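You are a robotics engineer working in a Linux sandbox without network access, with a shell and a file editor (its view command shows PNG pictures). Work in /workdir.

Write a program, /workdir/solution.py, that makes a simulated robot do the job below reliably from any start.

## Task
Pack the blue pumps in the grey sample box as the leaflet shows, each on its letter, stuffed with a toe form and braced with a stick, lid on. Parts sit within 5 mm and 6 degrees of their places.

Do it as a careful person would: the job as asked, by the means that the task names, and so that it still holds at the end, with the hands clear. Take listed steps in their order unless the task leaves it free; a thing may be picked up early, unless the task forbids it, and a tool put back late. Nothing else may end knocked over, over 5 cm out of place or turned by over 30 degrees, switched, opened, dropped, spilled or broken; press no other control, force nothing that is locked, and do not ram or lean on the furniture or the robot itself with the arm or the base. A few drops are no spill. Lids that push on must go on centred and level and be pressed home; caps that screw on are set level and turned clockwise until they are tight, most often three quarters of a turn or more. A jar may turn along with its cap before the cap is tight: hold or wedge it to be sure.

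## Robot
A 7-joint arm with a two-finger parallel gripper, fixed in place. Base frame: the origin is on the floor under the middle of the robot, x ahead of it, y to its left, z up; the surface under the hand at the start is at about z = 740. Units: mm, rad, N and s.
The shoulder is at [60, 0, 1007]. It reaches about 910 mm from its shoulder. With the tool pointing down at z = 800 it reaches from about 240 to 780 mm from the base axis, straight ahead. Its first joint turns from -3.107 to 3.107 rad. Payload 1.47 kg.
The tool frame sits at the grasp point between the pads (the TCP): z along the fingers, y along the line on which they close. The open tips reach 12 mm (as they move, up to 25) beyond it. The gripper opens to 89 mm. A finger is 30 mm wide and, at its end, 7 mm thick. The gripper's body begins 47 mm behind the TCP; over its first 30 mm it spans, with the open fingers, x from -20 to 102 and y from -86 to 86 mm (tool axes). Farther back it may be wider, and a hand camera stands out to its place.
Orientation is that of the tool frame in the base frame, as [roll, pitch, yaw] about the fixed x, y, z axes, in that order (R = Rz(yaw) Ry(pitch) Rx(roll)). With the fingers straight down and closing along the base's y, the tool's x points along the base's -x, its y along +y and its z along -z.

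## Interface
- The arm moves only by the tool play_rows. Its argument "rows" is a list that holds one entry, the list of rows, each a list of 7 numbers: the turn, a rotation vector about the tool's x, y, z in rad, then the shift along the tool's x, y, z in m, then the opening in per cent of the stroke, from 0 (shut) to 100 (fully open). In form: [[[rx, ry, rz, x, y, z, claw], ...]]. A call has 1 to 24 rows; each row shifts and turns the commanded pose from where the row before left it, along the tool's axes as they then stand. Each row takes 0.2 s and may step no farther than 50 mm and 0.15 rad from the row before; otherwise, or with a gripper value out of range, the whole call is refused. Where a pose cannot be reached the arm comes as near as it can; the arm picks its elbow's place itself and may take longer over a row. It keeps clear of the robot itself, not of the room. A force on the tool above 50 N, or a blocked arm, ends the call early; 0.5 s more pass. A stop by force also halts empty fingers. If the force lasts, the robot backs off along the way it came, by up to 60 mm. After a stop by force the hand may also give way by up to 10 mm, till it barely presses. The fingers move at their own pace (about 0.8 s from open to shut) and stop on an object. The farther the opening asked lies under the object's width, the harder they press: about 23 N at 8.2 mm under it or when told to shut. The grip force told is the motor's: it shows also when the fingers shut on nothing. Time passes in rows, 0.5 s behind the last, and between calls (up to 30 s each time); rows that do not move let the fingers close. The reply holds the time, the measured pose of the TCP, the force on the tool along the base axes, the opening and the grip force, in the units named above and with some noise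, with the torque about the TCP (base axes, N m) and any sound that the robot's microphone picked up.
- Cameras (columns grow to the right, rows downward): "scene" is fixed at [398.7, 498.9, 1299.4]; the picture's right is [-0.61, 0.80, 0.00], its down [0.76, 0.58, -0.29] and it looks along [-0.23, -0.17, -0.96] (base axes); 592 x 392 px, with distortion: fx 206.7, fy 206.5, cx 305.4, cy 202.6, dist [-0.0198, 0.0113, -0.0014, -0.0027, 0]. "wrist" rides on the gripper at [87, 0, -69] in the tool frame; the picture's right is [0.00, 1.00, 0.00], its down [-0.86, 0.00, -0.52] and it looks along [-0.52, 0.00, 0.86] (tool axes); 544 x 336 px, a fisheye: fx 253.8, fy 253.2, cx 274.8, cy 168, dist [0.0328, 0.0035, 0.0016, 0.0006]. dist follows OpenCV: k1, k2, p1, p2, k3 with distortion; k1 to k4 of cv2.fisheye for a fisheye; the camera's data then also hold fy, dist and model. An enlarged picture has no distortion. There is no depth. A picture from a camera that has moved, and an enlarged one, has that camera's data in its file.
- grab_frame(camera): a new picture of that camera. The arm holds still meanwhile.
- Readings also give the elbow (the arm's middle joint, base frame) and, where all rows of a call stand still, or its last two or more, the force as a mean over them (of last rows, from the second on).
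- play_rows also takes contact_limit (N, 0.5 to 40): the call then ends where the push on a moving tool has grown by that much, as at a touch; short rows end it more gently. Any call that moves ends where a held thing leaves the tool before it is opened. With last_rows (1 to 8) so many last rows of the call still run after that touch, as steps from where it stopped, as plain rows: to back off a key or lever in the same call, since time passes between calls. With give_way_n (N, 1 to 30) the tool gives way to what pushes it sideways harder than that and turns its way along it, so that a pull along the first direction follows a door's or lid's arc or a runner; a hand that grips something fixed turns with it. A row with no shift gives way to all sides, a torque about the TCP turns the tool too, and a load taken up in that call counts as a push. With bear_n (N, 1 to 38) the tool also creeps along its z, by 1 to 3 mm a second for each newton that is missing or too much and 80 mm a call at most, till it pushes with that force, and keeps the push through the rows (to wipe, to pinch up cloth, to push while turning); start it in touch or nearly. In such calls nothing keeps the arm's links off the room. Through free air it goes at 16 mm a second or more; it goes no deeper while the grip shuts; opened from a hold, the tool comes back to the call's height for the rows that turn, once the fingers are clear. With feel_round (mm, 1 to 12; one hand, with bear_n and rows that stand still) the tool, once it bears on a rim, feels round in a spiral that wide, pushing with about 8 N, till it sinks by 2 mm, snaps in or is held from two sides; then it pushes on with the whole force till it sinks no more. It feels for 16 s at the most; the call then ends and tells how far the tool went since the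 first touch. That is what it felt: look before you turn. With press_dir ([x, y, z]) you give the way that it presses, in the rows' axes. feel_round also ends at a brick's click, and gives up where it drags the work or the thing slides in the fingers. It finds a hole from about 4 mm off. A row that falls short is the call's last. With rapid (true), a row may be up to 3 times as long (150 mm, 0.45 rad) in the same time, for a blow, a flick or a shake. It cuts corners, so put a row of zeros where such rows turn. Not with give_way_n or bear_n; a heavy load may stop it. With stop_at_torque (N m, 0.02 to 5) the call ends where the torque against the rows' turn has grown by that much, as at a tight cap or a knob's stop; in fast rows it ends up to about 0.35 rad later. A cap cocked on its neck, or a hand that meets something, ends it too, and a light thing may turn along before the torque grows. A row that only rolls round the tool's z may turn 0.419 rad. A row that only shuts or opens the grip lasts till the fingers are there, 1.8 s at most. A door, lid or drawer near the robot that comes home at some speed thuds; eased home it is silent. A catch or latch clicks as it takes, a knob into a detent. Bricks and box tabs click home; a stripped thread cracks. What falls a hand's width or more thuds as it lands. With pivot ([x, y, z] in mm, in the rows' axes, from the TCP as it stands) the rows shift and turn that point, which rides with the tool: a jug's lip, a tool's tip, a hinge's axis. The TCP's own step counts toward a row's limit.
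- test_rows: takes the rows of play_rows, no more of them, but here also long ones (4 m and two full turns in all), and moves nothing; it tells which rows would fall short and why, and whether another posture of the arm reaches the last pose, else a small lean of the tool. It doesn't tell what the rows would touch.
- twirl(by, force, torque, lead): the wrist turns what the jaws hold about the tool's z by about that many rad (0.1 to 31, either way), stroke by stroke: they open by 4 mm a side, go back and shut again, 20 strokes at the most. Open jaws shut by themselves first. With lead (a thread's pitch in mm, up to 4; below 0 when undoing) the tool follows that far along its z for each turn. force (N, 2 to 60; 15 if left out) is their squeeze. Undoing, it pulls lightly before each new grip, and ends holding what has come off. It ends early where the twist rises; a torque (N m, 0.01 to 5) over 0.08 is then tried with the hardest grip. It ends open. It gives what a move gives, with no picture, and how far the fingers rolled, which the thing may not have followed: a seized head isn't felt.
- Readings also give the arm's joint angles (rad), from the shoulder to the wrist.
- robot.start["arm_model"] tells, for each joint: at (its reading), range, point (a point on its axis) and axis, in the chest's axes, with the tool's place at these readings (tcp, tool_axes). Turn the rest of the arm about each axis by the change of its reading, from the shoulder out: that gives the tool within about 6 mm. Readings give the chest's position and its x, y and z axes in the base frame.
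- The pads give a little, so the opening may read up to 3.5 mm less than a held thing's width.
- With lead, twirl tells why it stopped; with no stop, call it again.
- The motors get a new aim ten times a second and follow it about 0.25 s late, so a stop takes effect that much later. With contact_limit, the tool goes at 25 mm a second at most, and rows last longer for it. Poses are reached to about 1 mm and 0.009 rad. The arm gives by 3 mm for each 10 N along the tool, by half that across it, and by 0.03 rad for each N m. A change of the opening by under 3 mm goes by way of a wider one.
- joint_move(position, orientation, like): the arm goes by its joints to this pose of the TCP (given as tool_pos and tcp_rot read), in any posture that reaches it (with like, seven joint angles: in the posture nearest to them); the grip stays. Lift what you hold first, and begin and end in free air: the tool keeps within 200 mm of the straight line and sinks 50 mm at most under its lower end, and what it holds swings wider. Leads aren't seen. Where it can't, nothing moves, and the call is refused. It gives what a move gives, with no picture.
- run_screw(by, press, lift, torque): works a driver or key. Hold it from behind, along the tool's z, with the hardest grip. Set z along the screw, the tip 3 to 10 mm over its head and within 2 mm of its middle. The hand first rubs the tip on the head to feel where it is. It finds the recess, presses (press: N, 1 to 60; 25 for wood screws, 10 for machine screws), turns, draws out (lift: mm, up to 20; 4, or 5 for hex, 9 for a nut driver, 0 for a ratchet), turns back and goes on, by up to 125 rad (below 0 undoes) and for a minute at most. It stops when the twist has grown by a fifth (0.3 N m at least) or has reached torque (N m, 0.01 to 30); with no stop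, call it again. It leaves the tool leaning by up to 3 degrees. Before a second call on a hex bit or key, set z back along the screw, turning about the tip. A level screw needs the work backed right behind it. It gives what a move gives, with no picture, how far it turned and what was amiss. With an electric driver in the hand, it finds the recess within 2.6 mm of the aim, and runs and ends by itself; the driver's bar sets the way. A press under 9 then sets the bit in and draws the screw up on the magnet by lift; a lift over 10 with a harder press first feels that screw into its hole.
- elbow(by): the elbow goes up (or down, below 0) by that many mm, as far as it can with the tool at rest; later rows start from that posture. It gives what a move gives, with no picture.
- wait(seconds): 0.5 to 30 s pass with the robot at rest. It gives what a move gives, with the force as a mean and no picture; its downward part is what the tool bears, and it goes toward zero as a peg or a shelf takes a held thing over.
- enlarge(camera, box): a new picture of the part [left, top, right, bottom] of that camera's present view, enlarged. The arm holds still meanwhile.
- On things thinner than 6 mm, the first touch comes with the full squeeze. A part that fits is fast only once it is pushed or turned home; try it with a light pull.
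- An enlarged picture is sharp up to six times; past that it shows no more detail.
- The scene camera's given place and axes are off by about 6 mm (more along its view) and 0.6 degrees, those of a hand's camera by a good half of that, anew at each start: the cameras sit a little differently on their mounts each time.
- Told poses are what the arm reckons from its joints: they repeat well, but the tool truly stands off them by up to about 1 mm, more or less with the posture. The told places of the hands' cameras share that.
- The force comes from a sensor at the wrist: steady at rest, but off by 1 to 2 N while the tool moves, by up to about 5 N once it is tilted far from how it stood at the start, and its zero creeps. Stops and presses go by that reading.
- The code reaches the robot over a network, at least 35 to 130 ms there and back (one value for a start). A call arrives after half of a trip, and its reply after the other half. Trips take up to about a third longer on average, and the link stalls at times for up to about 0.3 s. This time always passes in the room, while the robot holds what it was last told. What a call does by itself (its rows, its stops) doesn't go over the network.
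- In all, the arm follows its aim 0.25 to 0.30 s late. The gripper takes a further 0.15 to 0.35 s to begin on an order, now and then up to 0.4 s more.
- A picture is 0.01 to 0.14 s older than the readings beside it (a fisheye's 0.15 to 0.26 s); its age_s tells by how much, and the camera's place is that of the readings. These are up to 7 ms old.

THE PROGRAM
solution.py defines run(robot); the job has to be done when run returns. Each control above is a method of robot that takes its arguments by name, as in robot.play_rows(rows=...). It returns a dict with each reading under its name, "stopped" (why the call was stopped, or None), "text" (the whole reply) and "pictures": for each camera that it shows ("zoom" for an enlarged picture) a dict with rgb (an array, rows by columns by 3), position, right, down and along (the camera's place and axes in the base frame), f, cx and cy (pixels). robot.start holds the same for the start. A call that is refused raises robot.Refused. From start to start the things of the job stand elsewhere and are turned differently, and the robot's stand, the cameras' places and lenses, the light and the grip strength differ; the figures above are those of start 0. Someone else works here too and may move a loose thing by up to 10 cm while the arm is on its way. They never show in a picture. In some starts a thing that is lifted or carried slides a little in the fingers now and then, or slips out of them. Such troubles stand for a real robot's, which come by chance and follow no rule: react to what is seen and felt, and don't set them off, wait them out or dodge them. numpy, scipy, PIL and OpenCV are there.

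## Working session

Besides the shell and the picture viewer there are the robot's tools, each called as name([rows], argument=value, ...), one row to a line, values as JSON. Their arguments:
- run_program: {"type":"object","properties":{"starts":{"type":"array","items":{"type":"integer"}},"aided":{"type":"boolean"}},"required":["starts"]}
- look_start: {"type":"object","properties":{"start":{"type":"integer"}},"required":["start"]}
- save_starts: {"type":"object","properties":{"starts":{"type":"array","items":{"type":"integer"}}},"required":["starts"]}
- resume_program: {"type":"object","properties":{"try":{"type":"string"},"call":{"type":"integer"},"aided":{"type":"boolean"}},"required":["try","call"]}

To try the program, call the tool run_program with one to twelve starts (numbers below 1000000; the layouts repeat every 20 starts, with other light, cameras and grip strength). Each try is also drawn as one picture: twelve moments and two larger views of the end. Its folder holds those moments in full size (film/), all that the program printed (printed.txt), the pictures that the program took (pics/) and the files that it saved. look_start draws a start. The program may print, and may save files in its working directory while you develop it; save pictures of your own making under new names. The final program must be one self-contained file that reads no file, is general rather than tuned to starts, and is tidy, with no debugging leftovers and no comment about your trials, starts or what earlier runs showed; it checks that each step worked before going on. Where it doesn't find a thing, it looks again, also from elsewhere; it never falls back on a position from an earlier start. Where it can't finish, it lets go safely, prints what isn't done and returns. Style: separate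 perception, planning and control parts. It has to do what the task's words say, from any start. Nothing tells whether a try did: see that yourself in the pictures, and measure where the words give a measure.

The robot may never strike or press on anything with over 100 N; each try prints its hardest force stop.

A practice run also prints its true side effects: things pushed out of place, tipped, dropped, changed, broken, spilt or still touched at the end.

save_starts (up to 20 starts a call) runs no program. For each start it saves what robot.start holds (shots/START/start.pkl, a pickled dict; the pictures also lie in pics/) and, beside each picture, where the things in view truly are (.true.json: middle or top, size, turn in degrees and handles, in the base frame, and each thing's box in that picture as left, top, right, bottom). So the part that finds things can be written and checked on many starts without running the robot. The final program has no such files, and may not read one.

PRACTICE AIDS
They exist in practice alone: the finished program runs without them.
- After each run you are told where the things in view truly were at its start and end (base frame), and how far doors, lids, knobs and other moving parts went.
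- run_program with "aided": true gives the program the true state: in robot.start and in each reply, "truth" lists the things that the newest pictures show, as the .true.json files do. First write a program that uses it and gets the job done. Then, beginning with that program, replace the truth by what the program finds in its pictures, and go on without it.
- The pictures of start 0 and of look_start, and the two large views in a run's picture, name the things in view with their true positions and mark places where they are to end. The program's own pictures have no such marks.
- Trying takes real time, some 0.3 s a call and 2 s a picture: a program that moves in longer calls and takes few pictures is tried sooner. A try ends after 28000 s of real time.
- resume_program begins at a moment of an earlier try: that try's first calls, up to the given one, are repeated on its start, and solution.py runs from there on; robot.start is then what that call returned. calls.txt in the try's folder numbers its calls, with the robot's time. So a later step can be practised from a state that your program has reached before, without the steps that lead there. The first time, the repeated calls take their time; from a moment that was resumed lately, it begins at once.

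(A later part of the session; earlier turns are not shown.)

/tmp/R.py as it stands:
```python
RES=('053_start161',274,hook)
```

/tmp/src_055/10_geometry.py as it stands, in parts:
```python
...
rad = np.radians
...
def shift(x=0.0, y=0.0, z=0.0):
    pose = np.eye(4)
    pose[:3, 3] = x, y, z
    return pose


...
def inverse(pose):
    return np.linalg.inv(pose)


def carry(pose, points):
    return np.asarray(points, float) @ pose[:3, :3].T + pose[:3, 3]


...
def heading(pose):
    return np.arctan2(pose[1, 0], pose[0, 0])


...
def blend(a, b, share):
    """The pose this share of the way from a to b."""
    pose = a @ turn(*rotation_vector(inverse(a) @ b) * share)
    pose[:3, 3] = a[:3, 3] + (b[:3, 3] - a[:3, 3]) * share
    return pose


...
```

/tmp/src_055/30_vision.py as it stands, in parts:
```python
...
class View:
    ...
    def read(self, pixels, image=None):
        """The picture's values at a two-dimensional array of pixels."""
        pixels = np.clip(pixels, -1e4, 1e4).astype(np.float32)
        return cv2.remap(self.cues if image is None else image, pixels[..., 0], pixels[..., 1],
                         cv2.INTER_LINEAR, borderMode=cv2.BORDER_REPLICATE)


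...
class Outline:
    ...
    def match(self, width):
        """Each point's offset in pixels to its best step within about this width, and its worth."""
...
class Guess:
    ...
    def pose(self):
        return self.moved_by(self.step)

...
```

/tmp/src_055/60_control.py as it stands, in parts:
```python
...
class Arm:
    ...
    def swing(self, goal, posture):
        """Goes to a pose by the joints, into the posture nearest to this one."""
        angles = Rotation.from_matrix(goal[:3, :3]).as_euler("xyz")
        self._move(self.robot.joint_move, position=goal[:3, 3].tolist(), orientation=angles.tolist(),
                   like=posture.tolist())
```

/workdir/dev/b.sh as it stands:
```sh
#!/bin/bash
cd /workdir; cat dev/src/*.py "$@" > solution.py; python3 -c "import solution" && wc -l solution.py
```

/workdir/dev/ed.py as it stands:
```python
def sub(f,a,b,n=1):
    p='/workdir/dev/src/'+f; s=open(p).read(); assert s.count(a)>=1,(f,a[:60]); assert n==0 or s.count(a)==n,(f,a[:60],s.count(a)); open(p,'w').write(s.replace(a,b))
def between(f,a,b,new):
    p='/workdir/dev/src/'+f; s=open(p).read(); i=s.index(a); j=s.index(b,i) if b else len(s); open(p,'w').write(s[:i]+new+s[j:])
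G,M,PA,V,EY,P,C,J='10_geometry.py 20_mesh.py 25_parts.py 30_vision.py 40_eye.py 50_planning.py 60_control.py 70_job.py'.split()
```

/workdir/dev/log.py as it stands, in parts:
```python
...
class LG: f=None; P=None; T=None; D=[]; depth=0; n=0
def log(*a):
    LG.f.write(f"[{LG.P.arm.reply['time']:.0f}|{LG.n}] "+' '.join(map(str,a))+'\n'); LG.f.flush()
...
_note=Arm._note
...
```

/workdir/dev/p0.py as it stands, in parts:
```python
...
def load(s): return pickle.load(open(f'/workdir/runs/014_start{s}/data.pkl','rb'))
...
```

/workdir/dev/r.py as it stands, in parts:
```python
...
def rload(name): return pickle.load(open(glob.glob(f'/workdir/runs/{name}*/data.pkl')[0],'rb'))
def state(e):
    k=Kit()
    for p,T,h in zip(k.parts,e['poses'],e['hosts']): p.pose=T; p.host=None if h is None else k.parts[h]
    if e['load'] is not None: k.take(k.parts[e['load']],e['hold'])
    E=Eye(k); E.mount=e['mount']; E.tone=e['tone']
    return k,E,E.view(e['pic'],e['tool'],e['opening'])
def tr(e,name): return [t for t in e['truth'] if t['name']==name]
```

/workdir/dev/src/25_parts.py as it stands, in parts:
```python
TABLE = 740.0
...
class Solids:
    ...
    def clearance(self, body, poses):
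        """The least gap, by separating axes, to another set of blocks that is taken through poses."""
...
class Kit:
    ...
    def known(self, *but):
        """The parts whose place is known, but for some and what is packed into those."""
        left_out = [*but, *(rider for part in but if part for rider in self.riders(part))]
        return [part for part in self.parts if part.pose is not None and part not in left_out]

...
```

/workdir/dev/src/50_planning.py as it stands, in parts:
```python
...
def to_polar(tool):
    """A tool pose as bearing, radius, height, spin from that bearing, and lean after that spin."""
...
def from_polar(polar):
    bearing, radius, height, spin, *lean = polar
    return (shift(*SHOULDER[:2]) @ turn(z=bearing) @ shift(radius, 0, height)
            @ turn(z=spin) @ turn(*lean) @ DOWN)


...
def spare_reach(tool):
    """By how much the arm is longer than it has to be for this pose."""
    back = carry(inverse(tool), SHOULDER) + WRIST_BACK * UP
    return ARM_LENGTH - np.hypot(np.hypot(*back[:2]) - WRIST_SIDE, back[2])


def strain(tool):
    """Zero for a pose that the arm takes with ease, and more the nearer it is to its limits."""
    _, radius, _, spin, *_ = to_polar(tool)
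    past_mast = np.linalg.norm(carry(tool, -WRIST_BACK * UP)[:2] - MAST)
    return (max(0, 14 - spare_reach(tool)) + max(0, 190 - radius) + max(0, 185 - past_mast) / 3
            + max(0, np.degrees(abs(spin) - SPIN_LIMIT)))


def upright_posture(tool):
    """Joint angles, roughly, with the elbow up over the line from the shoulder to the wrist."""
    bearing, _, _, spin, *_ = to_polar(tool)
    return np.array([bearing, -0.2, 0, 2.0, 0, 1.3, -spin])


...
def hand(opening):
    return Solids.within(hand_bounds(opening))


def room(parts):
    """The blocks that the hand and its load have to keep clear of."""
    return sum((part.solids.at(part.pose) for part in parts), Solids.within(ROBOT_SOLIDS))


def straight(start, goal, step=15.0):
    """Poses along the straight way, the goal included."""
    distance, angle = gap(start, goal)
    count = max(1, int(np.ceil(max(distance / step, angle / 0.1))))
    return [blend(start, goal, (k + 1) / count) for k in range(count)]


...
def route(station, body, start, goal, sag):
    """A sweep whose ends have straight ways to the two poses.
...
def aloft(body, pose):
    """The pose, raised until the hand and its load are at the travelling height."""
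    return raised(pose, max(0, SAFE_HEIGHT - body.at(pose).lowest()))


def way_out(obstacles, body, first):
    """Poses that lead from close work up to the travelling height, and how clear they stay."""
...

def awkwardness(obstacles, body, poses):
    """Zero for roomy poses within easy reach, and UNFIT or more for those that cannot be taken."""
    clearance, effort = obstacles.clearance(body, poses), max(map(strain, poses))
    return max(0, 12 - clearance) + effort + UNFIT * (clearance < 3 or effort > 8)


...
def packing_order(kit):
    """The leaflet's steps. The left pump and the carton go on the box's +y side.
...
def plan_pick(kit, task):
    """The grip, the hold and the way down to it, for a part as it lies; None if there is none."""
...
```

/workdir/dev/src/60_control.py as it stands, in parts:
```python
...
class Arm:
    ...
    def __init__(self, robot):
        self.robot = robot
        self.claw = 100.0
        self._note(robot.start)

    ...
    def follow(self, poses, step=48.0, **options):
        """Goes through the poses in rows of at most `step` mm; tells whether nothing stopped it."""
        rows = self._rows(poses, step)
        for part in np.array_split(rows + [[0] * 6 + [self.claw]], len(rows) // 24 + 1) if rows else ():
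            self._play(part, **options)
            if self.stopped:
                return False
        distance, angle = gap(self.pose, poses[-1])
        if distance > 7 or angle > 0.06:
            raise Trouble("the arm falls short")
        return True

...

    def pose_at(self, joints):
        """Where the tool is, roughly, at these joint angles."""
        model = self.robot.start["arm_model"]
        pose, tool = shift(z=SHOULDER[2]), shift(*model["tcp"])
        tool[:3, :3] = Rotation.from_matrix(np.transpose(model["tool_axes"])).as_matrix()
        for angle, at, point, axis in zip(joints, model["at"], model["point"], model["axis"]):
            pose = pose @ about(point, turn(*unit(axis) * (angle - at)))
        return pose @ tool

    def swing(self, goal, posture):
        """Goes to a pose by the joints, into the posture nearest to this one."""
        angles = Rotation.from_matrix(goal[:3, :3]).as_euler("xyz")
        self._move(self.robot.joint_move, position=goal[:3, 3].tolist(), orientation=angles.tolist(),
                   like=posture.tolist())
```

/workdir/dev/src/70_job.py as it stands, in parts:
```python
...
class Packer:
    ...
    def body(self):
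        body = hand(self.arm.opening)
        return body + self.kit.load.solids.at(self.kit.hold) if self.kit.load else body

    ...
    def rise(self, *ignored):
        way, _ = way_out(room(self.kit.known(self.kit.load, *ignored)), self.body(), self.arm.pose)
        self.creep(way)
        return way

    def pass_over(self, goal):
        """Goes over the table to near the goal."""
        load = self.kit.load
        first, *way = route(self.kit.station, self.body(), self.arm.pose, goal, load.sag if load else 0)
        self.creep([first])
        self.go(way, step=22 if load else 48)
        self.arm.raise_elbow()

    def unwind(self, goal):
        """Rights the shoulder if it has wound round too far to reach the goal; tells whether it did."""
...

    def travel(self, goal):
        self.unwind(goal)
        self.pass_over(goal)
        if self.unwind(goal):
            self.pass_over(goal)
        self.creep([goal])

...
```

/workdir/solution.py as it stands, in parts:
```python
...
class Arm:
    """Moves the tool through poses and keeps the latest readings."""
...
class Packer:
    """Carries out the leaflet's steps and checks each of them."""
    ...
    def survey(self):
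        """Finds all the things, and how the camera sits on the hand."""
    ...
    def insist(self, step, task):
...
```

```bash
cd /workdir; cat dev/r.py dev/res.py; ls runs/062_start191 runs/062_start191/film | head -40
```

```text
"replay helpers for logged runs"
exec(open('/workdir/dev/off.py').read()); exec(open('/workdir/dev/aid.py').read())
def rload(name): return pickle.load(open(glob.glob(f'/workdir/runs/{name}*/data.pkl')[0],'rb'))
def state(e):
    k=Kit()
    for p,T,h in zip(k.parts,e['poses'],e['hosts']): p.pose=T; p.host=None if h is None else k.parts[h]
    if e['load'] is not None: k.take(k.parts[e['load']],e['hold'])
    E=Eye(k); E.mount=e['mount']; E.tone=e['tone']
    return k,E,E.view(e['pic'],e['tool'],e['opening'])
def tr(e,name): return [t for t in e['truth'] if t['name']==name]
# resume support: RES=(run name, call)
def _survey(s):
    import glob
    D=pickle.load(open(glob.glob(f'/workdir/runs/{RES[0]}*/data.pkl')[0],'rb')); e=[e for e in D if e['n']<=RES[1]][-1]; k=s.kit; LG.D[:]=D[:7]; LG.n=RES[1]
    for p,T,h in zip(k.parts,e['poses'],e['hosts']): p.pose=T; p.host=None if h is None else k.parts[h]
    if e['load'] is not None: k.take(k.parts[e['load']],e['hold'])
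    s.eye.mount=e['mount']; s.eye.tone=e['tone']; s.arm.claw=0. if k.load else 100*s.arm.opening/88.9
    if len(RES)>2: RES[2](s)
Packer.survey=_survey
_co=Packer.put_in; SEEN=set()
def _pi(s,t):
    if t.hold is None: t.hold=s.kit.hold if s.kit.load is t.part else inverse(t.grips[0][1])
    if SEEN or not t.part.host or t.part is s.kit.lid: SEEN.add(1); _co(s,t)
Packer.put_in=_pi
_run2=run
def run(robot):
    robot.start=dict(robot.wait(seconds=.5)); robot.start['arm_model']=pickle.load(open('/workdir/shots/19/start.pkl','rb'))['arm_model']; _run2(robot)

_rv=Packer.review
def rv(s,t):
    SEEN.add(1); _rv(s,t)
    if globals().get('STOP_AFTER_REVIEW'): raise SystemError('stop')
Packer.review=rv
runs/062_start191:
calls.txt
data.pkl
film
film.png
log.txt
pics
printed.txt
solution.py

runs/062_start191/film:
00_0s.png
01_38s.png
02_57s.png
03_72s.png
04_91s.png
05_108s.png
06_136s.png
07_164s.png
08_196s.png
09_220s.png
10_262s.png
11_296s.png
```

```bash
cd /workdir; export OMP_NUM_THREADS=1 OPENBLAS_NUM_THREADS=1; cat > /tmp/a.py <<'E'
exec(open('dev/r.py').read())
D=rload('062_start191')
for e in D[-4:]:
    p=to_polar(e['tool']); print(e['n'],np.degrees(p[[0,3,4,5]]).round(),p[1:3].round(),'spare',spare_reach(e['tool']).round(),strain(e['tool']))
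e=D[-1]; k,E,v=state(e)
print('station',k.station.pose[:3,3],np.degrees(heading(k.station.pose)))
t=[t for t in packing_order(k) if t.part is k.forms[1]][0]
g,h,way=plan_pick(k,t)
for w in way:
    p=to_polar(w); print(np.degrees(p[[0,3,4,5]]).round(),p[1:3].round(),spare_reach(w).round(),strain(w))
r=route(k.station,hand(29),e['tool'],way[0],0)
for w in r:
    p=to_polar(w); print('  ',np.degrees(p[[0,3,4,5]]).round(),p[1:3].round(),spare_reach(w).round(),strain(w))
E
python3 /tmp/a.py; cat runs/062_start191/printed.txt | head -20; grep ' q \|UNWIND\|short' runs/062_start191/log.txt
```

```text
117 [16. 68. -5. -7.] [401. 881.] spare 334.0 0.0
121 [-17.  13.   0. -45.] [458. 874.] spare 414.0 0.0
123 [-18.  13.  -0. -45.] [458. 795.] spare 400.0 0.0
133 [-27.   0.  -0. -31.] [ 386. 1016.] spare 381.0 0.0
station [198.4  99.2 740. ] 0.009286707528318124
[-23. 109.  -0.   0.] [415. 877.] 289.0 0.0
[-23. 109.  -0.   0.] [415. 820.] 303.0 0.0
[-23. 109.  -0.   0.] [415. 820.] 303.0 0.0
   [-27.   0.  -0. -31.] [ 386. 1016.] 381.0 0.0
   [-27.   7.  -0. -29.] [ 388. 1007.] 376.0 0.0
   [-26.  15.  -0. -27.] [390. 998.] 368.0 0.0
   [-26.  22.  -0. -25.] [392. 989.] 359.0 0.0
   [-26.  29.  -0. -23.] [394. 979.] 349.0 0.0
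   [-26.  36.  -0. -21.] [396. 970.] 338.0 0.0
   [-25.  43.  -0. -18.] [398. 961.] 328.0 0.0
   [-25.  51.  -0. -16.] [400. 951.] 317.0 0.0
   [-25.  58.  -0. -14.] [402. 942.] 308.0 0.0
   [-25.  65.  -0. -12.] [404. 933.] 300.0 0.0
   [-24.  72.  -0. -10.] [406. 923.] 293.0 0.0
   [-24.  80.  -0.  -8.] [408. 914.] 289.0 0.0
   [-24.  87.  -0.  -6.] [410. 905.] 286.0 0.0
   [-24.  94.  -0.  -4.] [412. 895.] 285.0 0.0
   [-23. 101.  -0.  -2.] [413. 886.] 286.0 0.0
   [-23. 109.  -0.  -0.] [415. 877.] 289.0 0.0
[138|63]   q [-26  -8  54 130   6  52 115] r 438
[288|135] PRINT Once more: the arm falls short.
[290|136] PRINT Once more: the arm falls short.
[291|137] PRINT Once more: the arm falls short.
[292|138] PRINT Once more: the arm falls short.
[293|139] PRINT Once more: the arm falls short.
[294|140] PRINT Once more: the arm falls short.
[296|141] PRINT Once more: the arm falls short.
```

View /workdir/runs/062_start191/film/11_296s.png

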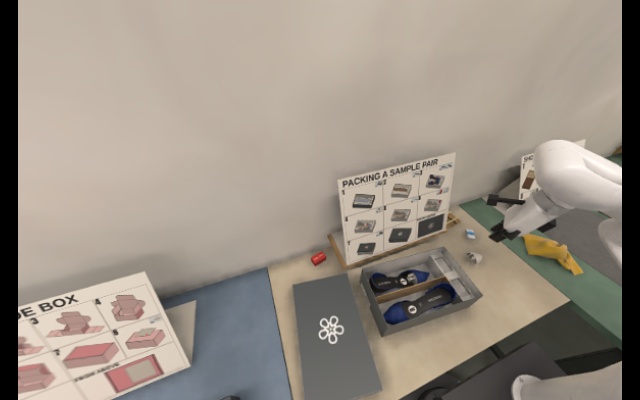

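```bash
cd /workdir; cat > /tmp/H.py <<'E'
_n2=Arm._note
def _n3(s,r):
    _n2(s,r)
    if LG.P: log('   J',np.degrees(s.joints).round().astype(int),r['text'][:330].replace('\n',' ') if 'short' in r['text'] or 'reach' in r['text'] else '')
Arm._note=_n3
ATTEMPTS=2
E
echo "RES=('062_start191',123)" > /tmp/R.py; dev/b.sh dev/log.py dev/res.py /tmp/H.py /tmp/R.py
cat >> solution.py <<'E'
def _pk(s):
    s.survey(); t=[t for t in packing_order(s.kit) if t.part is s.kit.forms[1]][0]; SEEN.add(1)
    log('J',np.degrees(s.arm.joints).round())
    s.insist(s.fetch,t)
Packer.pack=_pk
E
sed -i "s/RES=('062_start191',123)/RES=('062_start191',133)/" solution.py
```

```text
2447 solution.py
```

resume_program(try="062_start191", call=133, aided=true)

```text
start 191: the program ran to its end; ended at 290 s after 4 calls; force stops 0; side effects: none; picture: runs/063_start191/film.png
truly, at the start (base frame, mm): sample box middle [414.0, 93.0, 787.0], turned -97.0 degrees; sample box lid middle [402.0, 425.0, 756.0], turned -8.0 degrees; box divider middle [250.0, 100.0, 775.0], turned -88.0 degrees; left blue pump middle [368.0, -214.0, 781.0], turned -180.0 degrees; pulp toe form middle [530.0, -140.0, 755.0], turned 175.0 degrees; shoe stick middle [612.0, -207.0, 759.0], turned -174.0 degrees; right blue pump middle [263.0, -227.0, 781.0], turned 179.0 degrees; pulp toe form middle [452.0, -176.0, 755.0], turned -165.0 degrees; shoe stick middle [654.0, -202.0, 759.0], turned -174.0 degrees; drying sachet middle [531.0, -266.0, 748.0], turned -125.0 degrees; heel tip carton middle [651.0, 378.0, 752.0], turned -166.0 degrees; flannel middle [356.0, -493.0, 757.0], its own corners [[250.0, -478.0, 742.0], [340.0, -531.0, 742.0], [458.0, -521.0, 741.0], [380.0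, -429.0, 741.0]], 23% lying open; stick rest middle [632.0, -205.0, 750.0], turned -84.0 degrees
truly, at the end (base frame, mm): sample box middle [411.0, 123.0, 787.0], turned -95.0 degrees; sample box lid middle [402.0, 425.0, 756.0], turned -8.0 degrees; box divider middle [413.0, 147.0, 777.0], turned 85.0 degrees; left blue pump middle [454.0, 142.0, 783.0], turned 175.0 degrees; pulp toe form middle [439.0, -192.0, 755.0], turned 176.0 degrees; shoe stick middle [612.0, -207.0, 759.0], turned -174.0 degrees; right blue pump middle [362.0, 149.0, 783.0], turned -5.0 degrees; pulp toe form middle [450.0, 86.0, 763.0], turned 176.0 degrees; shoe stick middle [654.0, -202.0, 759.0], turned -174.0 degrees; drying sachet middle [531.0, -266.0, 748.0], turned -125.0 degrees; heel tip carton middle [651.0, 378.0, 752.0], turned -166.0 degrees; stick rest middle [632.0, -205.0, 750.0], turned -84.0 degrees; leaflet middle [622.0, 100.0, 963.0], turned -90.0 degrees; flannel middle [356.0, -493.0, 757.0], its own corners [[250.0, -478.0, 742.0], [340.0, -531.0, 742.0], [458.0, -521.0, 741.0], [380.0, -429.0, 741.0]], 23% lying open
```

```bash
cd /workdir; cat runs/063*/log.txt | cut -c1-500
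```

```text
[285|133] J [   8.  -17.  -25.  124.  162.  -42. -162.]
[285|133] FETCH toe form
[287|134]    J [   8  -17  -25  124  162  -42 -162] 
[289|135]    J [  95  -83  -64  117  107  -95 -175] time: 289.3 tool_pos: [424.2, -166.2, 941.4] tcp_rot: [3.136, -0.258, 0.552] ft_force: [-0.5, 0.0, 0.4] torque: [-0.02, -0.05, -0.02] gripper_width: 28.3 grip_force: 0.1 joint angles: [1.658, -1.457, -1.122, 2.042, 1.862, -1.651, -3.058] elbow: [132.0, -283.2, 1062.9] out of reach, approached as far as the arm can: row 9 (row 9:
[289|135] PRINT Once more: the arm falls short.
[289|135] FETCH toe form
[290|136]    J [  95  -83  -64  117  107  -94 -175] time: 290.5 tool_pos: [423.3, -165.1, 941.3] tcp_rot: [3.135, -0.258, 0.558] ft_force: [-0.2, 0.0, -0.2] torque: [0.01, -0.03, -0.01] gripper_width: 28.3 grip_force: 0.0 joint angles: [1.655, -1.457, -1.122, 2.049, 1.864, -1.649, -3.061] elbow: [131.1, -283.9, 1063.2] out of reach, approached as far as the arm can: row 1 (row 1:
[290|136] PRINT Once more: the arm falls short.
[290|136] PRINT Not done: the toe form is not packed. Still out of the box: lid, stick, stick, carton, sac
[290|136] GIVE_UP 
[290|136] END cpu 1
```

```bash
cd /workdir; grep -l "falls short" runs/0[3-6]*/log.txt runs/0[3-6]*/printed.txt 2>/dev/null | head -20; grep -h -B3 "falls short" runs/0[4-5]*/log.txt | cut -c1-150 | head -30; grep -h "PRINT Once more" runs/0[45]*/log.txt runs/062*/log.txt | sed -E 's/^\[[^]]*\] //; s/row [0-9]+/row N/' | cut -c1-100 | sort | uniq -c | sort -rn | head -40; python3 - <<'E'
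import pickle,numpy as np
m=pickle.load(open('/workdir/shots/19/start.pkl','rb'))['arm_model']; print(np.degrees(m['range']).round())
E
```

```text
runs/039_start101/log.txt
runs/039_start102/log.txt
runs/053_start160/log.txt
runs/062_start191/log.txt
runs/063_start191/log.txt
[473|205]   MOVED heel tip carton [3. 8. 4.] tilt 16
[477|206]   MOVED heel tip carton [-43. -22.  -4.] tilt 0
[477|206]   short 4.1 0.012 q [ 77  53  -1  76  -4  30 -79]
[481|208] PRINT Once more: the arm falls short.
     20 PRINT Once more: the box is not where it was.
     20 PRINT Once more: stopped in row N: the held thing left the tool; the commanded pose is now the m
     16 PRINT Once more: the toe form does not slide.
     16 PRINT Once more: stopped in row N: the force on the tool changed by as much as was asked; the co
     14 PRINT Once more: the lid does not go in.
     13 PRINT Once more: stopped in row N: the held thing left the tool; the commanded pose is now the 
     10 PRINT Once more: the lid is not under the hand.
      9 PRINT Once more: the toe form is not where it was.
      9 PRINT Once more: the carton is not where it was.
      8 PRINT Once more: the arm falls short.
      7 PRINT Once more: the lid is not where it was.
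      7 PRINT Once more: the lid cannot be gripped where it lies.
      7 PRINT Once more: the carton is not under the hand.
      6 PRINT Once more: there is no clear way.
      6 PRINT Once more: the toe form does not go in.
      6 PRINT Once more: the right pump is not to be seen.
      5 PRINT Once more: the toe form cannot be gripped where it lies.
      5 PRINT Once more: the stick does not go in.
      5 PRINT Once more: the right pump is not where it was.
      4 PRINT Once more: the sachet is not where it was.
      4 PRINT Once more: the sachet is not under the hand.
      4 PRINT Once more: stopped in row N: the force on the tool changed by as much as was asked; the c
      3 PRINT Once more: the toe form is not under the hand.
      3 PRINT Once more: the toe form does not sit well in the fingers.
      3 PRINT Once more: the stick does not sit well in the fingers.
      3 PRINT Once more: the right pump does not sit well in the fingers.
      3 PRINT Once more: the divider is not where it was.
      3 PRINT Once more: the divider does not sit well in the fingers.
      2 PRINT Once more: the toe form is not felt.
      2 PRINT Once more: the sachet is not in the box.
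      2 PRINT Once more: the right pump is not under the hand.
      2 PRINT Once more: the left pump is not where it was.
      1 PRINT Once more: the stick sits badly.
      1 PRINT Once more: the right pump does not go in.
      1 PRINT Once more: the lid does not go down.
      1 PRINT Once more: the left pump does not sit well in the fingers.
      1 PRINT Once more: the divider is not under the hand.
      1 PRINT Once more: the divider does not go in.
      1 PRINT Once more: the carton does not sit well in the fingers.
[[-175.  175.]
 [-116.  118.]
 [-175.  175.]
 [  -3.  181.]
 [-175.  175.]
 [ -95.  178.]
 [-175.  175.]]
```

```bash
cd /workdir; export OMP_NUM_THREADS=1 OPENBLAS_NUM_THREADS=1; cat > /tmp/a.py <<'E'
exec(open('dev/r.py').read())
D=rload('062_start201')
for e in D[17:22]:
    k,E,v=state(e); S=inverse(k.station.pose)
    print(e['n'],carry(S,e['tool'][:3,3]).round(),[ (carry(S,t['centre']).round(),t.get('turn'),t.get('tilt')) for t in tr(e,'right blue pump')])
e=D[17]; k,E,v=state(e); S=inverse(k.station.pose)
print((S@k.pumps[1].pose).round(2), k.pumps[1].shape.low,k.pumps[1].shape.high)
E
python3 /tmp/a.py; sed -n 68,78p runs/062_start201/calls.txt; grep -h -A3 "SLIDE .* pump" runs/05[2-5]*/log.txt runs/062*/log.txt | grep SLIDE | cut -c1-130
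```

```text
63 [242.  84. 137.] [(array([  66., -327.,   41.]), None, 0)]
67 [  37. -255.  137.] [(array([  66., -327.,   41.]), None, 0)]
69 [  37. -256.  101.] [(array([  66., -327.,   41.]), None, 0)]
74 [  37. -255.  181.] [(array([ -37., -248.,  -14.]), None, 90)]
79 [  33. -295.  276.] [(array([ -47., -358., -702.]), None, 70)]
[[  -0.     1.     0.    59.6]
 [  -1.    -0.     0.  -324. ]
 [   0.     0.     1.     0. ]
 [   0.     0.     0.     1. ]] [-124.8  -31.3    0. ] [121.9  41.4  82. ]
68 146.2 s play_rows
69 146.3 s grab_frame
70 148.7 s play_rows
71 150.3 s play_rows
72 151.7 s play_rows
73 156.4 s play_rows
74 156.4 s grab_frame
75 157.8 s play_rows
76 159.2 s play_rows
77 162.0 s play_rows
78 163.0 s play_rows
[122|55]   SLIDE left pump [-44.7  30.2 137.4] at [ 131. -271.   41.] tilt 0
[184|86]   SLIDE left pump [-1.7 -0.7  6.1] at [258.  13. 173.] tilt 4
[246|115]   SLIDE right pump [-0.1  1.   3.1] at [172.  27.  43.] tilt 0
[131|66]   SLIDE left pump [-17.9 -14.7  66.2] at [ 181. -291.   41.] tilt 0
[210|105]   SLIDE right pump [ 2.3  1.4 -0.5] at [171.  17. 180.] tilt 0
[121|53]   SLIDE left pump [-0.7  0.   5.2] at [261.  45. 174.] tilt 4
[123|54]   SLIDE left pump [-1.7 -0.6  4.6] at [262.  47. 143.] tilt 7
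[176|79]   SLIDE right pump [-0.8 -0.3  4.1] at [169.  34.  52.] tilt 4
[171|81]   SLIDE right pump [-2.3  0.6  4.7] at [167.  71. 174.] tilt 4
[115|56]   SLIDE left pump [-1.5 -0.1  6.3] at [ 253. -128.  172.] tilt 5
[164|80]   SLIDE right pump [-0.5 -0.5  4.4] at [166.  67. 175.] tilt 3
[174|85]   SLIDE right pump [-1.   0.5  3.7] at [168.  68.  47.] tilt 2
[175|83]   SLIDE right pump [-0.2 -1.2  4. ] at [180.  41. 173.] tilt 4
[123|60]   SLIDE left pump [-0.1 -0.2  5.1] at [266.  19.  52.] tilt 4
[160|79]   SLIDE right pump [2.2 1.3 0.3] at [171.  17. 177.] tilt 1
[195|99]   SLIDE right pump [ -0.7  -0.7 -25.9] at [162.  23. 114.] tilt 19
[221|109]   SLIDE right pump [15.2  4.6 27. ] at [  49. -324.   41.] tilt 0
[265|133]   SLIDE right pump [ -1.    0.2 -26. ] at [162.  25. 115.] tilt 18
[290|142]   SLIDE right pump [ 0.1 -1.3  2.3] at [  46. -324.   65.] tilt 14
[291|143]   SLIDE right pump [12.1  4.1 24.2] at [  44. -337.   41.] tilt 0
[165|84]   SLIDE right pump [-0.   0.6  3.9] at [159.  39. 173.] tilt 3
[162|77]   SLIDE right pump [-1.6  2.8  1.4] at [179.  21. 180.] tilt 1
[168|80]   SLIDE right pump [ -1.5  -0.8 -23. ] at [177.  20. 116.] tilt 16
[180|85]   SLIDE right pump [ 1.9 -2.4  9.7] at [  70. -298.  224.] tilt 10
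[192|89]   SLIDE right pump [ 6.   2.9 16. ] at [  67. -306.   41.] tilt 0
[223|104]   SLIDE right pump [-2.7  2.   0.5] at [177.  21. 180.] tilt 1
[138|74]   SLIDE left pump [ 51.1  43.6 163. ] at [ 173. -306.   41.] tilt 0
[140|75]   SLIDE left pump [-2.1 -1.7  0.3] at [ 173. -306.   41.] tilt 0
[162|80]   SLIDE right pump [2.5 1.3 1. ] at [176.  17. 179.] tilt 0
[175|87]   SLIDE right pump [-0.2  1.   3.1] at [174.  18.  43.] tilt 0
[130|63]   SLIDE left pump [-0.7  0.5  4.6] at [264.  60. 147.] tilt 4
[144|65]   SLIDE left pump [0.1 0.2 3.8] at [256.  44.  53.] tilt 3
[150|69]   SLIDE left pump [-0.4  0.3  4. ] at [ 256. -147.  191.] tilt 3
[120|55]   SLIDE left pump [-8.2  2.5 20.8] at [ 172. -295.  117.] tilt 15
[137|62]   SLIDE left pump [ 2.4 -0.3 -3.2] at [ 172. -297.   61.] tilt 14
[140|63]   SLIDE left pump [  7.5  -1.2 -19.2] at [ 172. -304.   41.] tilt 0
[156|73]   SLIDE right pump [-77.2  75.6 125.6] at [ -14. -254.   24.] tilt 56
[158|75]   SLIDE right pump [ 93.6  41.2 721.5] at [ -44. -352. -698.] tilt 60
[159|76]   SLIDE right pump [5.8 3.3 4.2] at [ -47. -358. -702.] tilt 70
```

```bash
cd /workdir; python3 - <<'E'
import glob,re,numpy as np
n=0
for f in sorted(glob.glob('runs/0[3-6]*/log.txt')):
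    L=open(f).read().split('\n')
    if not any('SURVEY' in l for l in L): continue
    n+=1
    out=[]
    for l in L:
        m=re.match(r'\[(\d+)\|\d+\]\s+SLIDE (.*?) \[(.*?)\] at \[(.*?)\] tilt (\S+)',l)
        if m:
            d=np.array(m[3].split(),float)
            if np.linalg.norm(d)>45: out.append(f'{m[2]}@{m[1]} {np.array(m[4].split(),float).astype(int).tolist()} t{m[5]}')
    if out: print(f[5:-8],'FAIL' if any('Not done' in l for l in L) else 'ok  ',' | '.join(out)[:150])
print(n)
E
```

```text
031_start78 FAIL stick@294 [288, -223, 4] t173
031_start79 ok   divider@64 [59, -31, 35] t0 | sachet@539 [242, -296, 8] t0
032_start75 ok   divider@65 [16, 7, 15] t90 | left pump@181 [105, -283, 38] t70 | right pump@269 [51, -292, 41] t0 | toe form@343 [254, -210, 12] t128 | carton@560 [35
032_start76 ok   divider@62 [62, 9, 35] t0 | left pump@133 [145, -290, 41] t0 | toe form@231 [248, -267, 21] t16 | stick@359 [313, -324, 4] t6 | carton@536 [343, 316, 
032_start78 ok   divider@62 [60, 27, 35] t0 | left pump@140 [230, -206, 90] t13 | right pump@220 [-218, -378, -709] t162 | right pump@222 [-308, -348, -702] t70 | sach
032_start79 ok   divider@63 [55, -31, 35] t0 | left pump@141 [226, -212, 83] t20 | right pump@304 [130, -207, 41] t0 | sachet@538 [242, -297, 8] t0
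036_start89 ok   divider@68 [73, -22, 35] t0
036_start90 FAIL right pump@150 [91, -302, 41] t0 | right pump@183 [177, -39, 53] t5
039_start100 ok   left pump@105 [177, -308, 41] t0
042_start104 ok   left pump@117 [172, -306, 41] t0
042_start113 ok   left pump@108 [173, -310, 41] t0
042_start114 ok   divider@61 [69, 19, 35] t0 | left pump@133 [189, -307, 41] t0
049_start118 ok   left pump@112 [157, -268, 41] t0
049_start124 ok   stick@369 [265, -339, 4] t11
049_start125 ok   left pump@113 [163, -280, 41] t0
050_start128 ok   right pump@163 [85, -302, 41] t0
050_start135 ok   left pump@103 [168, -299, 41] t0
051_start131 ok   left pump@116 [163, -310, 49] t5
051_start137 ok   right pump@151 [63, -286, 41] t0
051_start139 ok   toe form@279 [240, -210, 15] t0 | toe form@343 [204, -280, 15] t0
051_start141 ok   left pump@108 [165, -292, 41] t0
051_start142 ok   divider@62 [56, 38, 35] t0
051_start145 ok   divider@62 [57, -12, 35] t0 | left pump@138 [169, -306, 41] t0 | toe form@257 [269, -291, 15] t0 | carton@595 [376, 329, 12] t0
052_start151 ok   left pump@122 [131, -271, 41] t0
053_start161 ok   left pump@131 [181, -291, 41] t0 | sachet@589 [180, -200, 8] t180
054_start163 ok   sachet@601 [228, -204, 8] t0
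054_start174 ok   sachet@534 [248, -295, 8] t0
054_start178 ok   divider@57 [60, 30, 35] t0 | left pump@138 [173, -306, 41] t0
055_start180 ok   divider@67 [73, 23, 35] t0 | carton@566 [321, 257, 15] t90
062_start199 ok   divider@66 [57, -34, 35] t0
062_start201 FAIL right pump@156 [-14, -254, 24] t56 | right pump@158 [-44, -352, -698] t60
142
```

```bash
cd /workdir; cp -r dev/src /tmp/src_062; python3 - <<'E'
exec(open('dev/ed.py').read())
sub(C,'''        self.claw = 100.0
        self._note(robot.start)''','''        self.claw, self.fell_short = 100.0, False
        self._note(robot.start)''')
sub(C,'''        if distance > 7 or angle > 0.06:
            raise''','''        if distance > 7 or angle > 0.06:
            self.fell_short = True
            raise''')
sub(C,'''    def pose_at(self, joints):''','''    def tangled(self):
        """Whether the wrist has flipped over, or the arm has fallen short in its present posture."""
        return self.fell_short or self.joints[5] < 0 and abs(self.joints[4]) > rad(90)

    def pose_at(self, joints):''')
sub(C,'''                   like=posture.tolist())
''','''                   like=posture.tolist())
        self.fell_short = False
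''')
sub(J,'''    def travel(self, goal):
        self.unwind(goal)''','''    def untangle(self):
        """Takes the arm by its joints into its usual posture, high up and near the robot."""
        bearing, _, _, *attitude = to_polar(self.arm.pose)
        with contextlib.suppress(Trouble):
            self.pass_over(from_polar([bearing, 330, TABLE + 320, *attitude]))
        if self.arm.pose[2, 3] > TABLE + 190:
            pose = from_polar([bearing, 340, TABLE + 340, 0, 0, -rad(31)])
            self.arm.swing(pose, upright_posture(pose))

    def travel(self, goal):
        if self.arm.tangled() and not self.kit.load:
            self.untangle()
        self.unwind(goal)''')
sub(P,'''def awkwardness(''','''def way_inward(station, obstacles, body, first):
    """Poses that lead up from near the table's front edge and away from it; None if there is no need or no room."""
    inward = 125 - carry(inverse(station.pose), first[:3, 3])[0]
    for share in (1, 0.6) if inward > 20 and first[2, 2] < -0.9 else ():
        aside = shift(*station.pose[:3, 0] * inward * share) @ first
        way = [first, blend(aside, aloft(body, aside), 0.3), aloft(body, aside)]
        if obstacles.clearance(body, straight(first, way[1]) + straight(*way[1:])) > 12 and not strain(aside):
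            return way
    return None


def awkwardness(''')
sub(J,'''        way, _ = way_out(room(self.kit.known(self.kit.load, *ignored)), self.body(), self.arm.pose)
''','''        kit, body = self.kit, self.body()
        around = room(kit.known(kit.load, *ignored))
        way = kit.load and way_inward(kit.station, around, body, self.arm.pose) or way_out(around, body, self.arm.pose)[0]
''')
E
grep -n "def blend" -A8 dev/src/10_geometry.py; grep -n "def clearance" -A28 dev/src/*.py | cut -d- -f3- | head -50; grep -n "def known" -B2 -A10 dev/src/25_parts.py
```

```text
76:def blend(a, b, share):
77-    """The pose this share of the way from a to b."""
78-    pose = a @ turn(*rotation_vector(inverse(a) @ b) * share)
79-    pose[:3, 3] = a[:3, 3] + (b[:3, 3] - a[:3, 3]) * share
80-    return pose
81-
82-
83-def raised(pose, by):
84-    return shift(z=by) @ pose
dev/src/25_parts.py:186:    def clearance(self, body, poses):
        """The least gap, by separating axes, to another set of blocks that is taken through poses."""
        moving = (np.asarray(poses)[:, None] @ body.frames).reshape(-1, 4, 4)
        sizes = np.tile(body.halves, (len(poses), 1))
        offsets = np.einsum("fij,mfi->mfj", self.frames[:, :3, :3], moving[:, None, :3, 3] - self.frames[:, :3, 3])
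        rough = np.max(np.abs(offsets) - self.halves, axis=2) - np.linalg.norm(sizes, axis=1)[:, None]
        m, f = np.nonzero(rough < 40)
        t, a, b = offsets[m, f], self.halves[f], sizes[m]
        r = self.frames[f, :3, :3].transpose(0, 2, 1) @ moving[m, :3, :3]
        s = np.abs(r)
        one, two = [1, 2, 0], [2, 0, 1]
        crossed = (np.abs(t[:, two, None] * r[:, one] - t[:, one, None] * r[:, two])
                   - a[:, one, None] * s[:, two] - a[:, two, None] * s[:, one]
                   - b[:, None, one] * s[:, :, two] - b[:, None, two] * s[:, :, one])
        crossed = np.where(s < 0.995, crossed / np.sqrt(1 - np.minimum(s, 0.995) ** 2), -np.inf)
        gaps = np.c_[np.abs(t) - a - np.einsum("nij,nj->ni", s, b),
                     np.abs(np.einsum("ni,nij->nj", t, r)) - b - np.einsum("ni,nij->nj", a, s),
                     crossed.reshape(-1, 9)]
        return gaps.max(axis=1).min(initial=40.0)


SAG = 32.0


class Part:
    """A thing of the job: what it looks like, the room that it takes, and where it is.

    `sag` is how much lower it may come to hang if it slides in the fingers.  `stances` are the
    (shape, solids) that it may have as it lies now.
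311-        return any(stick.host in (part, part.host) for stick in self.sticks if stick is not part)
312-
313:    def known(self, *but):
314-        """The parts whose place is known, but for some and what is packed into those."""
315-        left_out = [*but, *(rider for part in but if part for rider in self.riders(part))]
316-        return [part for part in self.parts if part.pose is not None and part not in left_out]
317-
318-    def loose(self, *but):
319-        """The parts that lie on the table, but for some."""
320-        return [part for part in self.known(self.station, self.load, *but) if not part.host]
321-
322-    def move(self, part, pose):
323-        for rider in self.riders(part):
```

```bash
cd /workdir; python3 - <<'E'
exec(open('dev/ed.py').read())
sub(J,'''        kit, body = self.kit, self.body()
        around = room(kit.known(kit.load, *ignored))
        way = kit.load and way_inward(kit.station, around, body, self.arm.pose) or way_out(around, body, self.arm.pose)[0]
''','''        kit, body, here = self.kit, self.body(), self.arm.pose
        around = room(kit.known(kit.load, *ignored))
        way = kit.load and way_inward(kit.station, around, body, here) or way_out(around, body, here)[0]
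''')
E
cat >> dev/log.py <<'E'
_ut=Packer.untangle
def ut(s):
    q=np.degrees(s.arm.joints).round().astype(int)
    try: _ut(s)
    finally: log('UNTANGLE',q,'->',np.degrees(s.arm.joints).round().astype(int))
Packer.untangle=ut
E
echo "RES=('062_start191',133)" > /tmp/R.py; dev/b.sh dev/log.py dev/res.py /tmp/H.py /tmp/R.py
cat >> solution.py <<'E'
def _pk(s):
    s.survey(); t=[t for t in packing_order(s.kit) if t.part is s.kit.forms[1]][0]; SEEN.add(1)
    log('J',np.degrees(s.arm.joints).round())
    s.insist(s.fetch,t)
Packer.pack=_pk
E
```

```text
2483 solution.py
```

resume_program(try="062_start191", call=133, aided=true)

```text
start 191: the program ran to its end; ended at 312 s after 13 calls; force stops 0; side effects: bp form0 is still touched; picture: runs/064_start191/film.png
truly, at the start (base frame, mm): sample box middle [414.0, 93.0, 787.0], turned -97.0 degrees; sample box lid middle [402.0, 425.0, 756.0], turned -8.0 degrees; box divider middle [250.0, 100.0, 775.0], turned -88.0 degrees; left blue pump middle [368.0, -214.0, 781.0], turned -180.0 degrees; pulp toe form middle [530.0, -140.0, 755.0], turned 175.0 degrees; shoe stick middle [612.0, -207.0, 759.0], turned -174.0 degrees; right blue pump middle [263.0, -227.0, 781.0], turned 179.0 degrees; pulp toe form middle [452.0, -176.0, 755.0], turned -165.0 degrees; shoe stick middle [654.0, -202.0, 759.0], turned -174.0 degrees; drying sachet middle [531.0, -266.0, 748.0], turned -125.0 degrees; heel tip carton middle [651.0, 378.0, 752.0], turned -166.0 degrees; flannel middle [356.0, -493.0, 757.0], its own corners [[250.0, -478.0, 742.0], [340.0, -531.0, 742.0], [458.0, -521.0, 741.0], [380.0, -429.0, 741.0]], 23% lying open; stick rest middle [632.0, -205.0, 750.0], turned -84.0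 degrees
truly, at the end (base frame, mm): sample box middle [411.0, 123.0, 787.0], turned -95.0 degrees; sample box lid middle [402.0, 425.0, 756.0], turned -8.0 degrees; box divider middle [413.0, 147.0, 777.0], turned 85.0 degrees; left blue pump middle [454.0, 142.0, 783.0], turned 175.0 degrees; pulp toe form middle [440.0, -192.0, 867.0], turned 176.0 degrees; shoe stick middle [612.0, -207.0, 759.0], turned -174.0 degrees; right blue pump middle [362.0, 149.0, 783.0], turned -5.0 degrees; pulp toe form middle [450.0, 86.0, 763.0], turned 176.0 degrees; shoe stick middle [654.0, -202.0, 759.0], turned -174.0 degrees; drying sachet middle [531.0, -266.0, 748.0], turned -125.0 degrees; heel tip carton middle [651.0, 378.0, 752.0], turned -166.0 degrees; stick rest middle [632.0, -205.0, 750.0], turned -84.0 degrees; leaflet middle [622.0, 100.0, 963.0], turned -90.0 degrees; flannel middle [356.0, -493.0, 757.0], its own corners [[250.0, -478.0, 742.0], [340.0, -531.0, 742.0], [458.0, -521.0, 741.0], [380.0, -429.0, 741.0]], 23% lying open
```

```bash
cd /workdir; cat runs/064*/log.txt | cut -c1-200
```

```text
[285|133] J [   8.  -17.  -25.  124.  162.  -42. -162.]
[285|133] FETCH toe form
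[287|134]    J [   8  -17  -25  124  162  -42 -162] 
[288|135]    J [  16  -31  -24  128  153  -54 -149] 
[293|136]    J [-26 -53   0 151   0  51   0] 
[293|136] UNTANGLE [   8  -17  -25  124  162  -42 -162] -> [-26 -53   0 151   0  51   0]
[297|137]    J [  10   -3  -33  136   -2   47 -107] 
[298|138]    J [  10   -3  -33  136   -2   47 -107] 
[298|139]   #7 locat toe form OK m0.64 n145 c0.89 (-1.1,-0.0,0.5,-0.7|t0/0) 
[302|140]    J [   9    5  -32  140    3   37 -111] 
[302|141]   #8 still toe form OK m0.60 n156 c0.89 (-1.1,-0.0,0.5,-0.7|t0/0) fit(-1.1,-0.6,0.5,-0.6|t0/0)
[304|142]    J [   8   10  -30  140   10   32 -116] 
[306|143]    J [   8   10  -30  141   10   31 -116] 
[306|143]   shut 17.8
[307|144]    J [   8    7  -31  140    7   33 -114] 
[312|145]    J [   8   -6  -31  134   -4   51 -105] 
[312|145] END cpu 2
```

resume_program(try="062_start191", call=135, aided=true)

```text
start 191: the program ran to its end; ended at 318 s after 14 calls; force stops 0; side effects: bp form0 is still touched; picture: runs/065_start191/film.png
truly, at the start (base frame, mm): sample box middle [414.0, 93.0, 787.0], turned -97.0 degrees; sample box lid middle [402.0, 425.0, 756.0], turned -8.0 degrees; box divider middle [250.0, 100.0, 775.0], turned -88.0 degrees; left blue pump middle [368.0, -214.0, 781.0], turned -180.0 degrees; pulp toe form middle [530.0, -140.0, 755.0], turned 175.0 degrees; shoe stick middle [612.0, -207.0, 759.0], turned -174.0 degrees; right blue pump middle [263.0, -227.0, 781.0], turned 179.0 degrees; pulp toe form middle [452.0, -176.0, 755.0], turned -165.0 degrees; shoe stick middle [654.0, -202.0, 759.0], turned -174.0 degrees; drying sachet middle [531.0, -266.0, 748.0], turned -125.0 degrees; heel tip carton middle [651.0,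 378.0, 752.0], turned -166.0 degrees; flannel middle [356.0, -493.0, 757.0], its own corners [[250.0, -478.0, 742.0], [340.0, -531.0, 742.0], [458.0, -521.0, 741.0], [380.0, -429.0, 741.0]], 23% lying open; stick rest middle [632.0, -205.0, 750.0], turned -84.0 degrees
truly, at the end (base frame, mm): sample box middle [411.0, 123.0, 787.0], turned -95.0 degrees; sample box lid middle [402.0, 425.0, 756.0], turned -8.0 degrees; box divider middle [413.0, 147.0, 777.0], turned 85.0 degrees; left blue pump middle [454.0, 142.0, 783.0], turned 175.0 degrees; pulp toe form middle [439.0, -193.0, 867.0], turned 176.0 degrees; shoe stick middle [612.0, -207.0, 759.0], turned -174.0 degrees; right blue pump middle [362.0, 149.0, 783.0], turned -5.0 degrees; pulp toe form middle [450.0, 86.0, 763.0], turned 176.0 degrees; shoe stick middle [654.0, -202.0, 759.0], turned -174.0 degrees; drying sachet middle [531.0, -266.0, 748.0], turned -125.0 degrees; heel tip carton middle [651.0, 378.0, 752.0], turned -166.0 degrees; stick rest middle [632.0, -205.0, 750.0], turned -84.0 degrees; leaflet middle [622.0, 100.0, 963.0], turned -90.0 degrees; flannel middle [356.0, -493.0, 757.0], its own corners [[250.0, -478.0, 742.0], [340.0, -531.0, 742.0], [458.0, -521.0, 741.0], [380.0, -429.0, 741.0]], 23% lying open
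```

```bash
cd /workdir; cat runs/065*/log.txt | cut -c1-200
```

```text
[290|133] J [  95.  -83.  -64.  117.  107.  -95. -175.]
[290|133] FETCH toe form
[291|134]    J [  95  -83  -64  117  107  -95 -175] 
[293|135]    J [  86  -66  -52  115  128  -95 -175] 
[294|136]    J [  86  -66  -52  115  128  -95 -175] time: 293.5 tool_pos: [360.8, -135.5, 1059.5] tcp_rot: [3.133, -0.26, 0.55] ft_force: [-0.5, 0.1, -0.3] torque: [-0.01, -0.08, -0.02] gripper_width:
[299|137]    J [-25 -53   0 151   1  51  -1] 
[299|137] UNTANGLE [  95  -83  -64  117  107  -95 -175] -> [-25 -53   0 151   1  51  -1]
[303|138]    J [   9   -3  -32  136   -2   47 -107] 
[304|139]    J [   9   -4  -32  136   -2   47 -107] 
[304|140]   #7 locat toe form OK m0.64 n141 c0.89 (-1.0,-0.0,0.5,-0.7|t0/0) 
[308|141]    J [   9    5  -32  140    3   36 -111] 
[308|142]   #8 still toe form OK m0.59 n154 c0.86 (-1.0,-0.0,0.5,-0.7|t0/0) fit(-1.0,-0.5,0.5,-0.6|t0/0)
[310|143]    J [   7   10  -30  140   10   32 -116] 
[312|144]    J [   7   10  -30  140   10   32 -116] 
[312|144]   shut 17.8
[313|145]    J [   8    7  -30  140    7   34 -113] 
[318|146]    J [   8   -6  -30  135   -4   51 -105] 
[318|146] END cpu 2
```

```bash
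cd /workdir; dev/b.sh dev/log.py
```

```text
2453 solution.py
```

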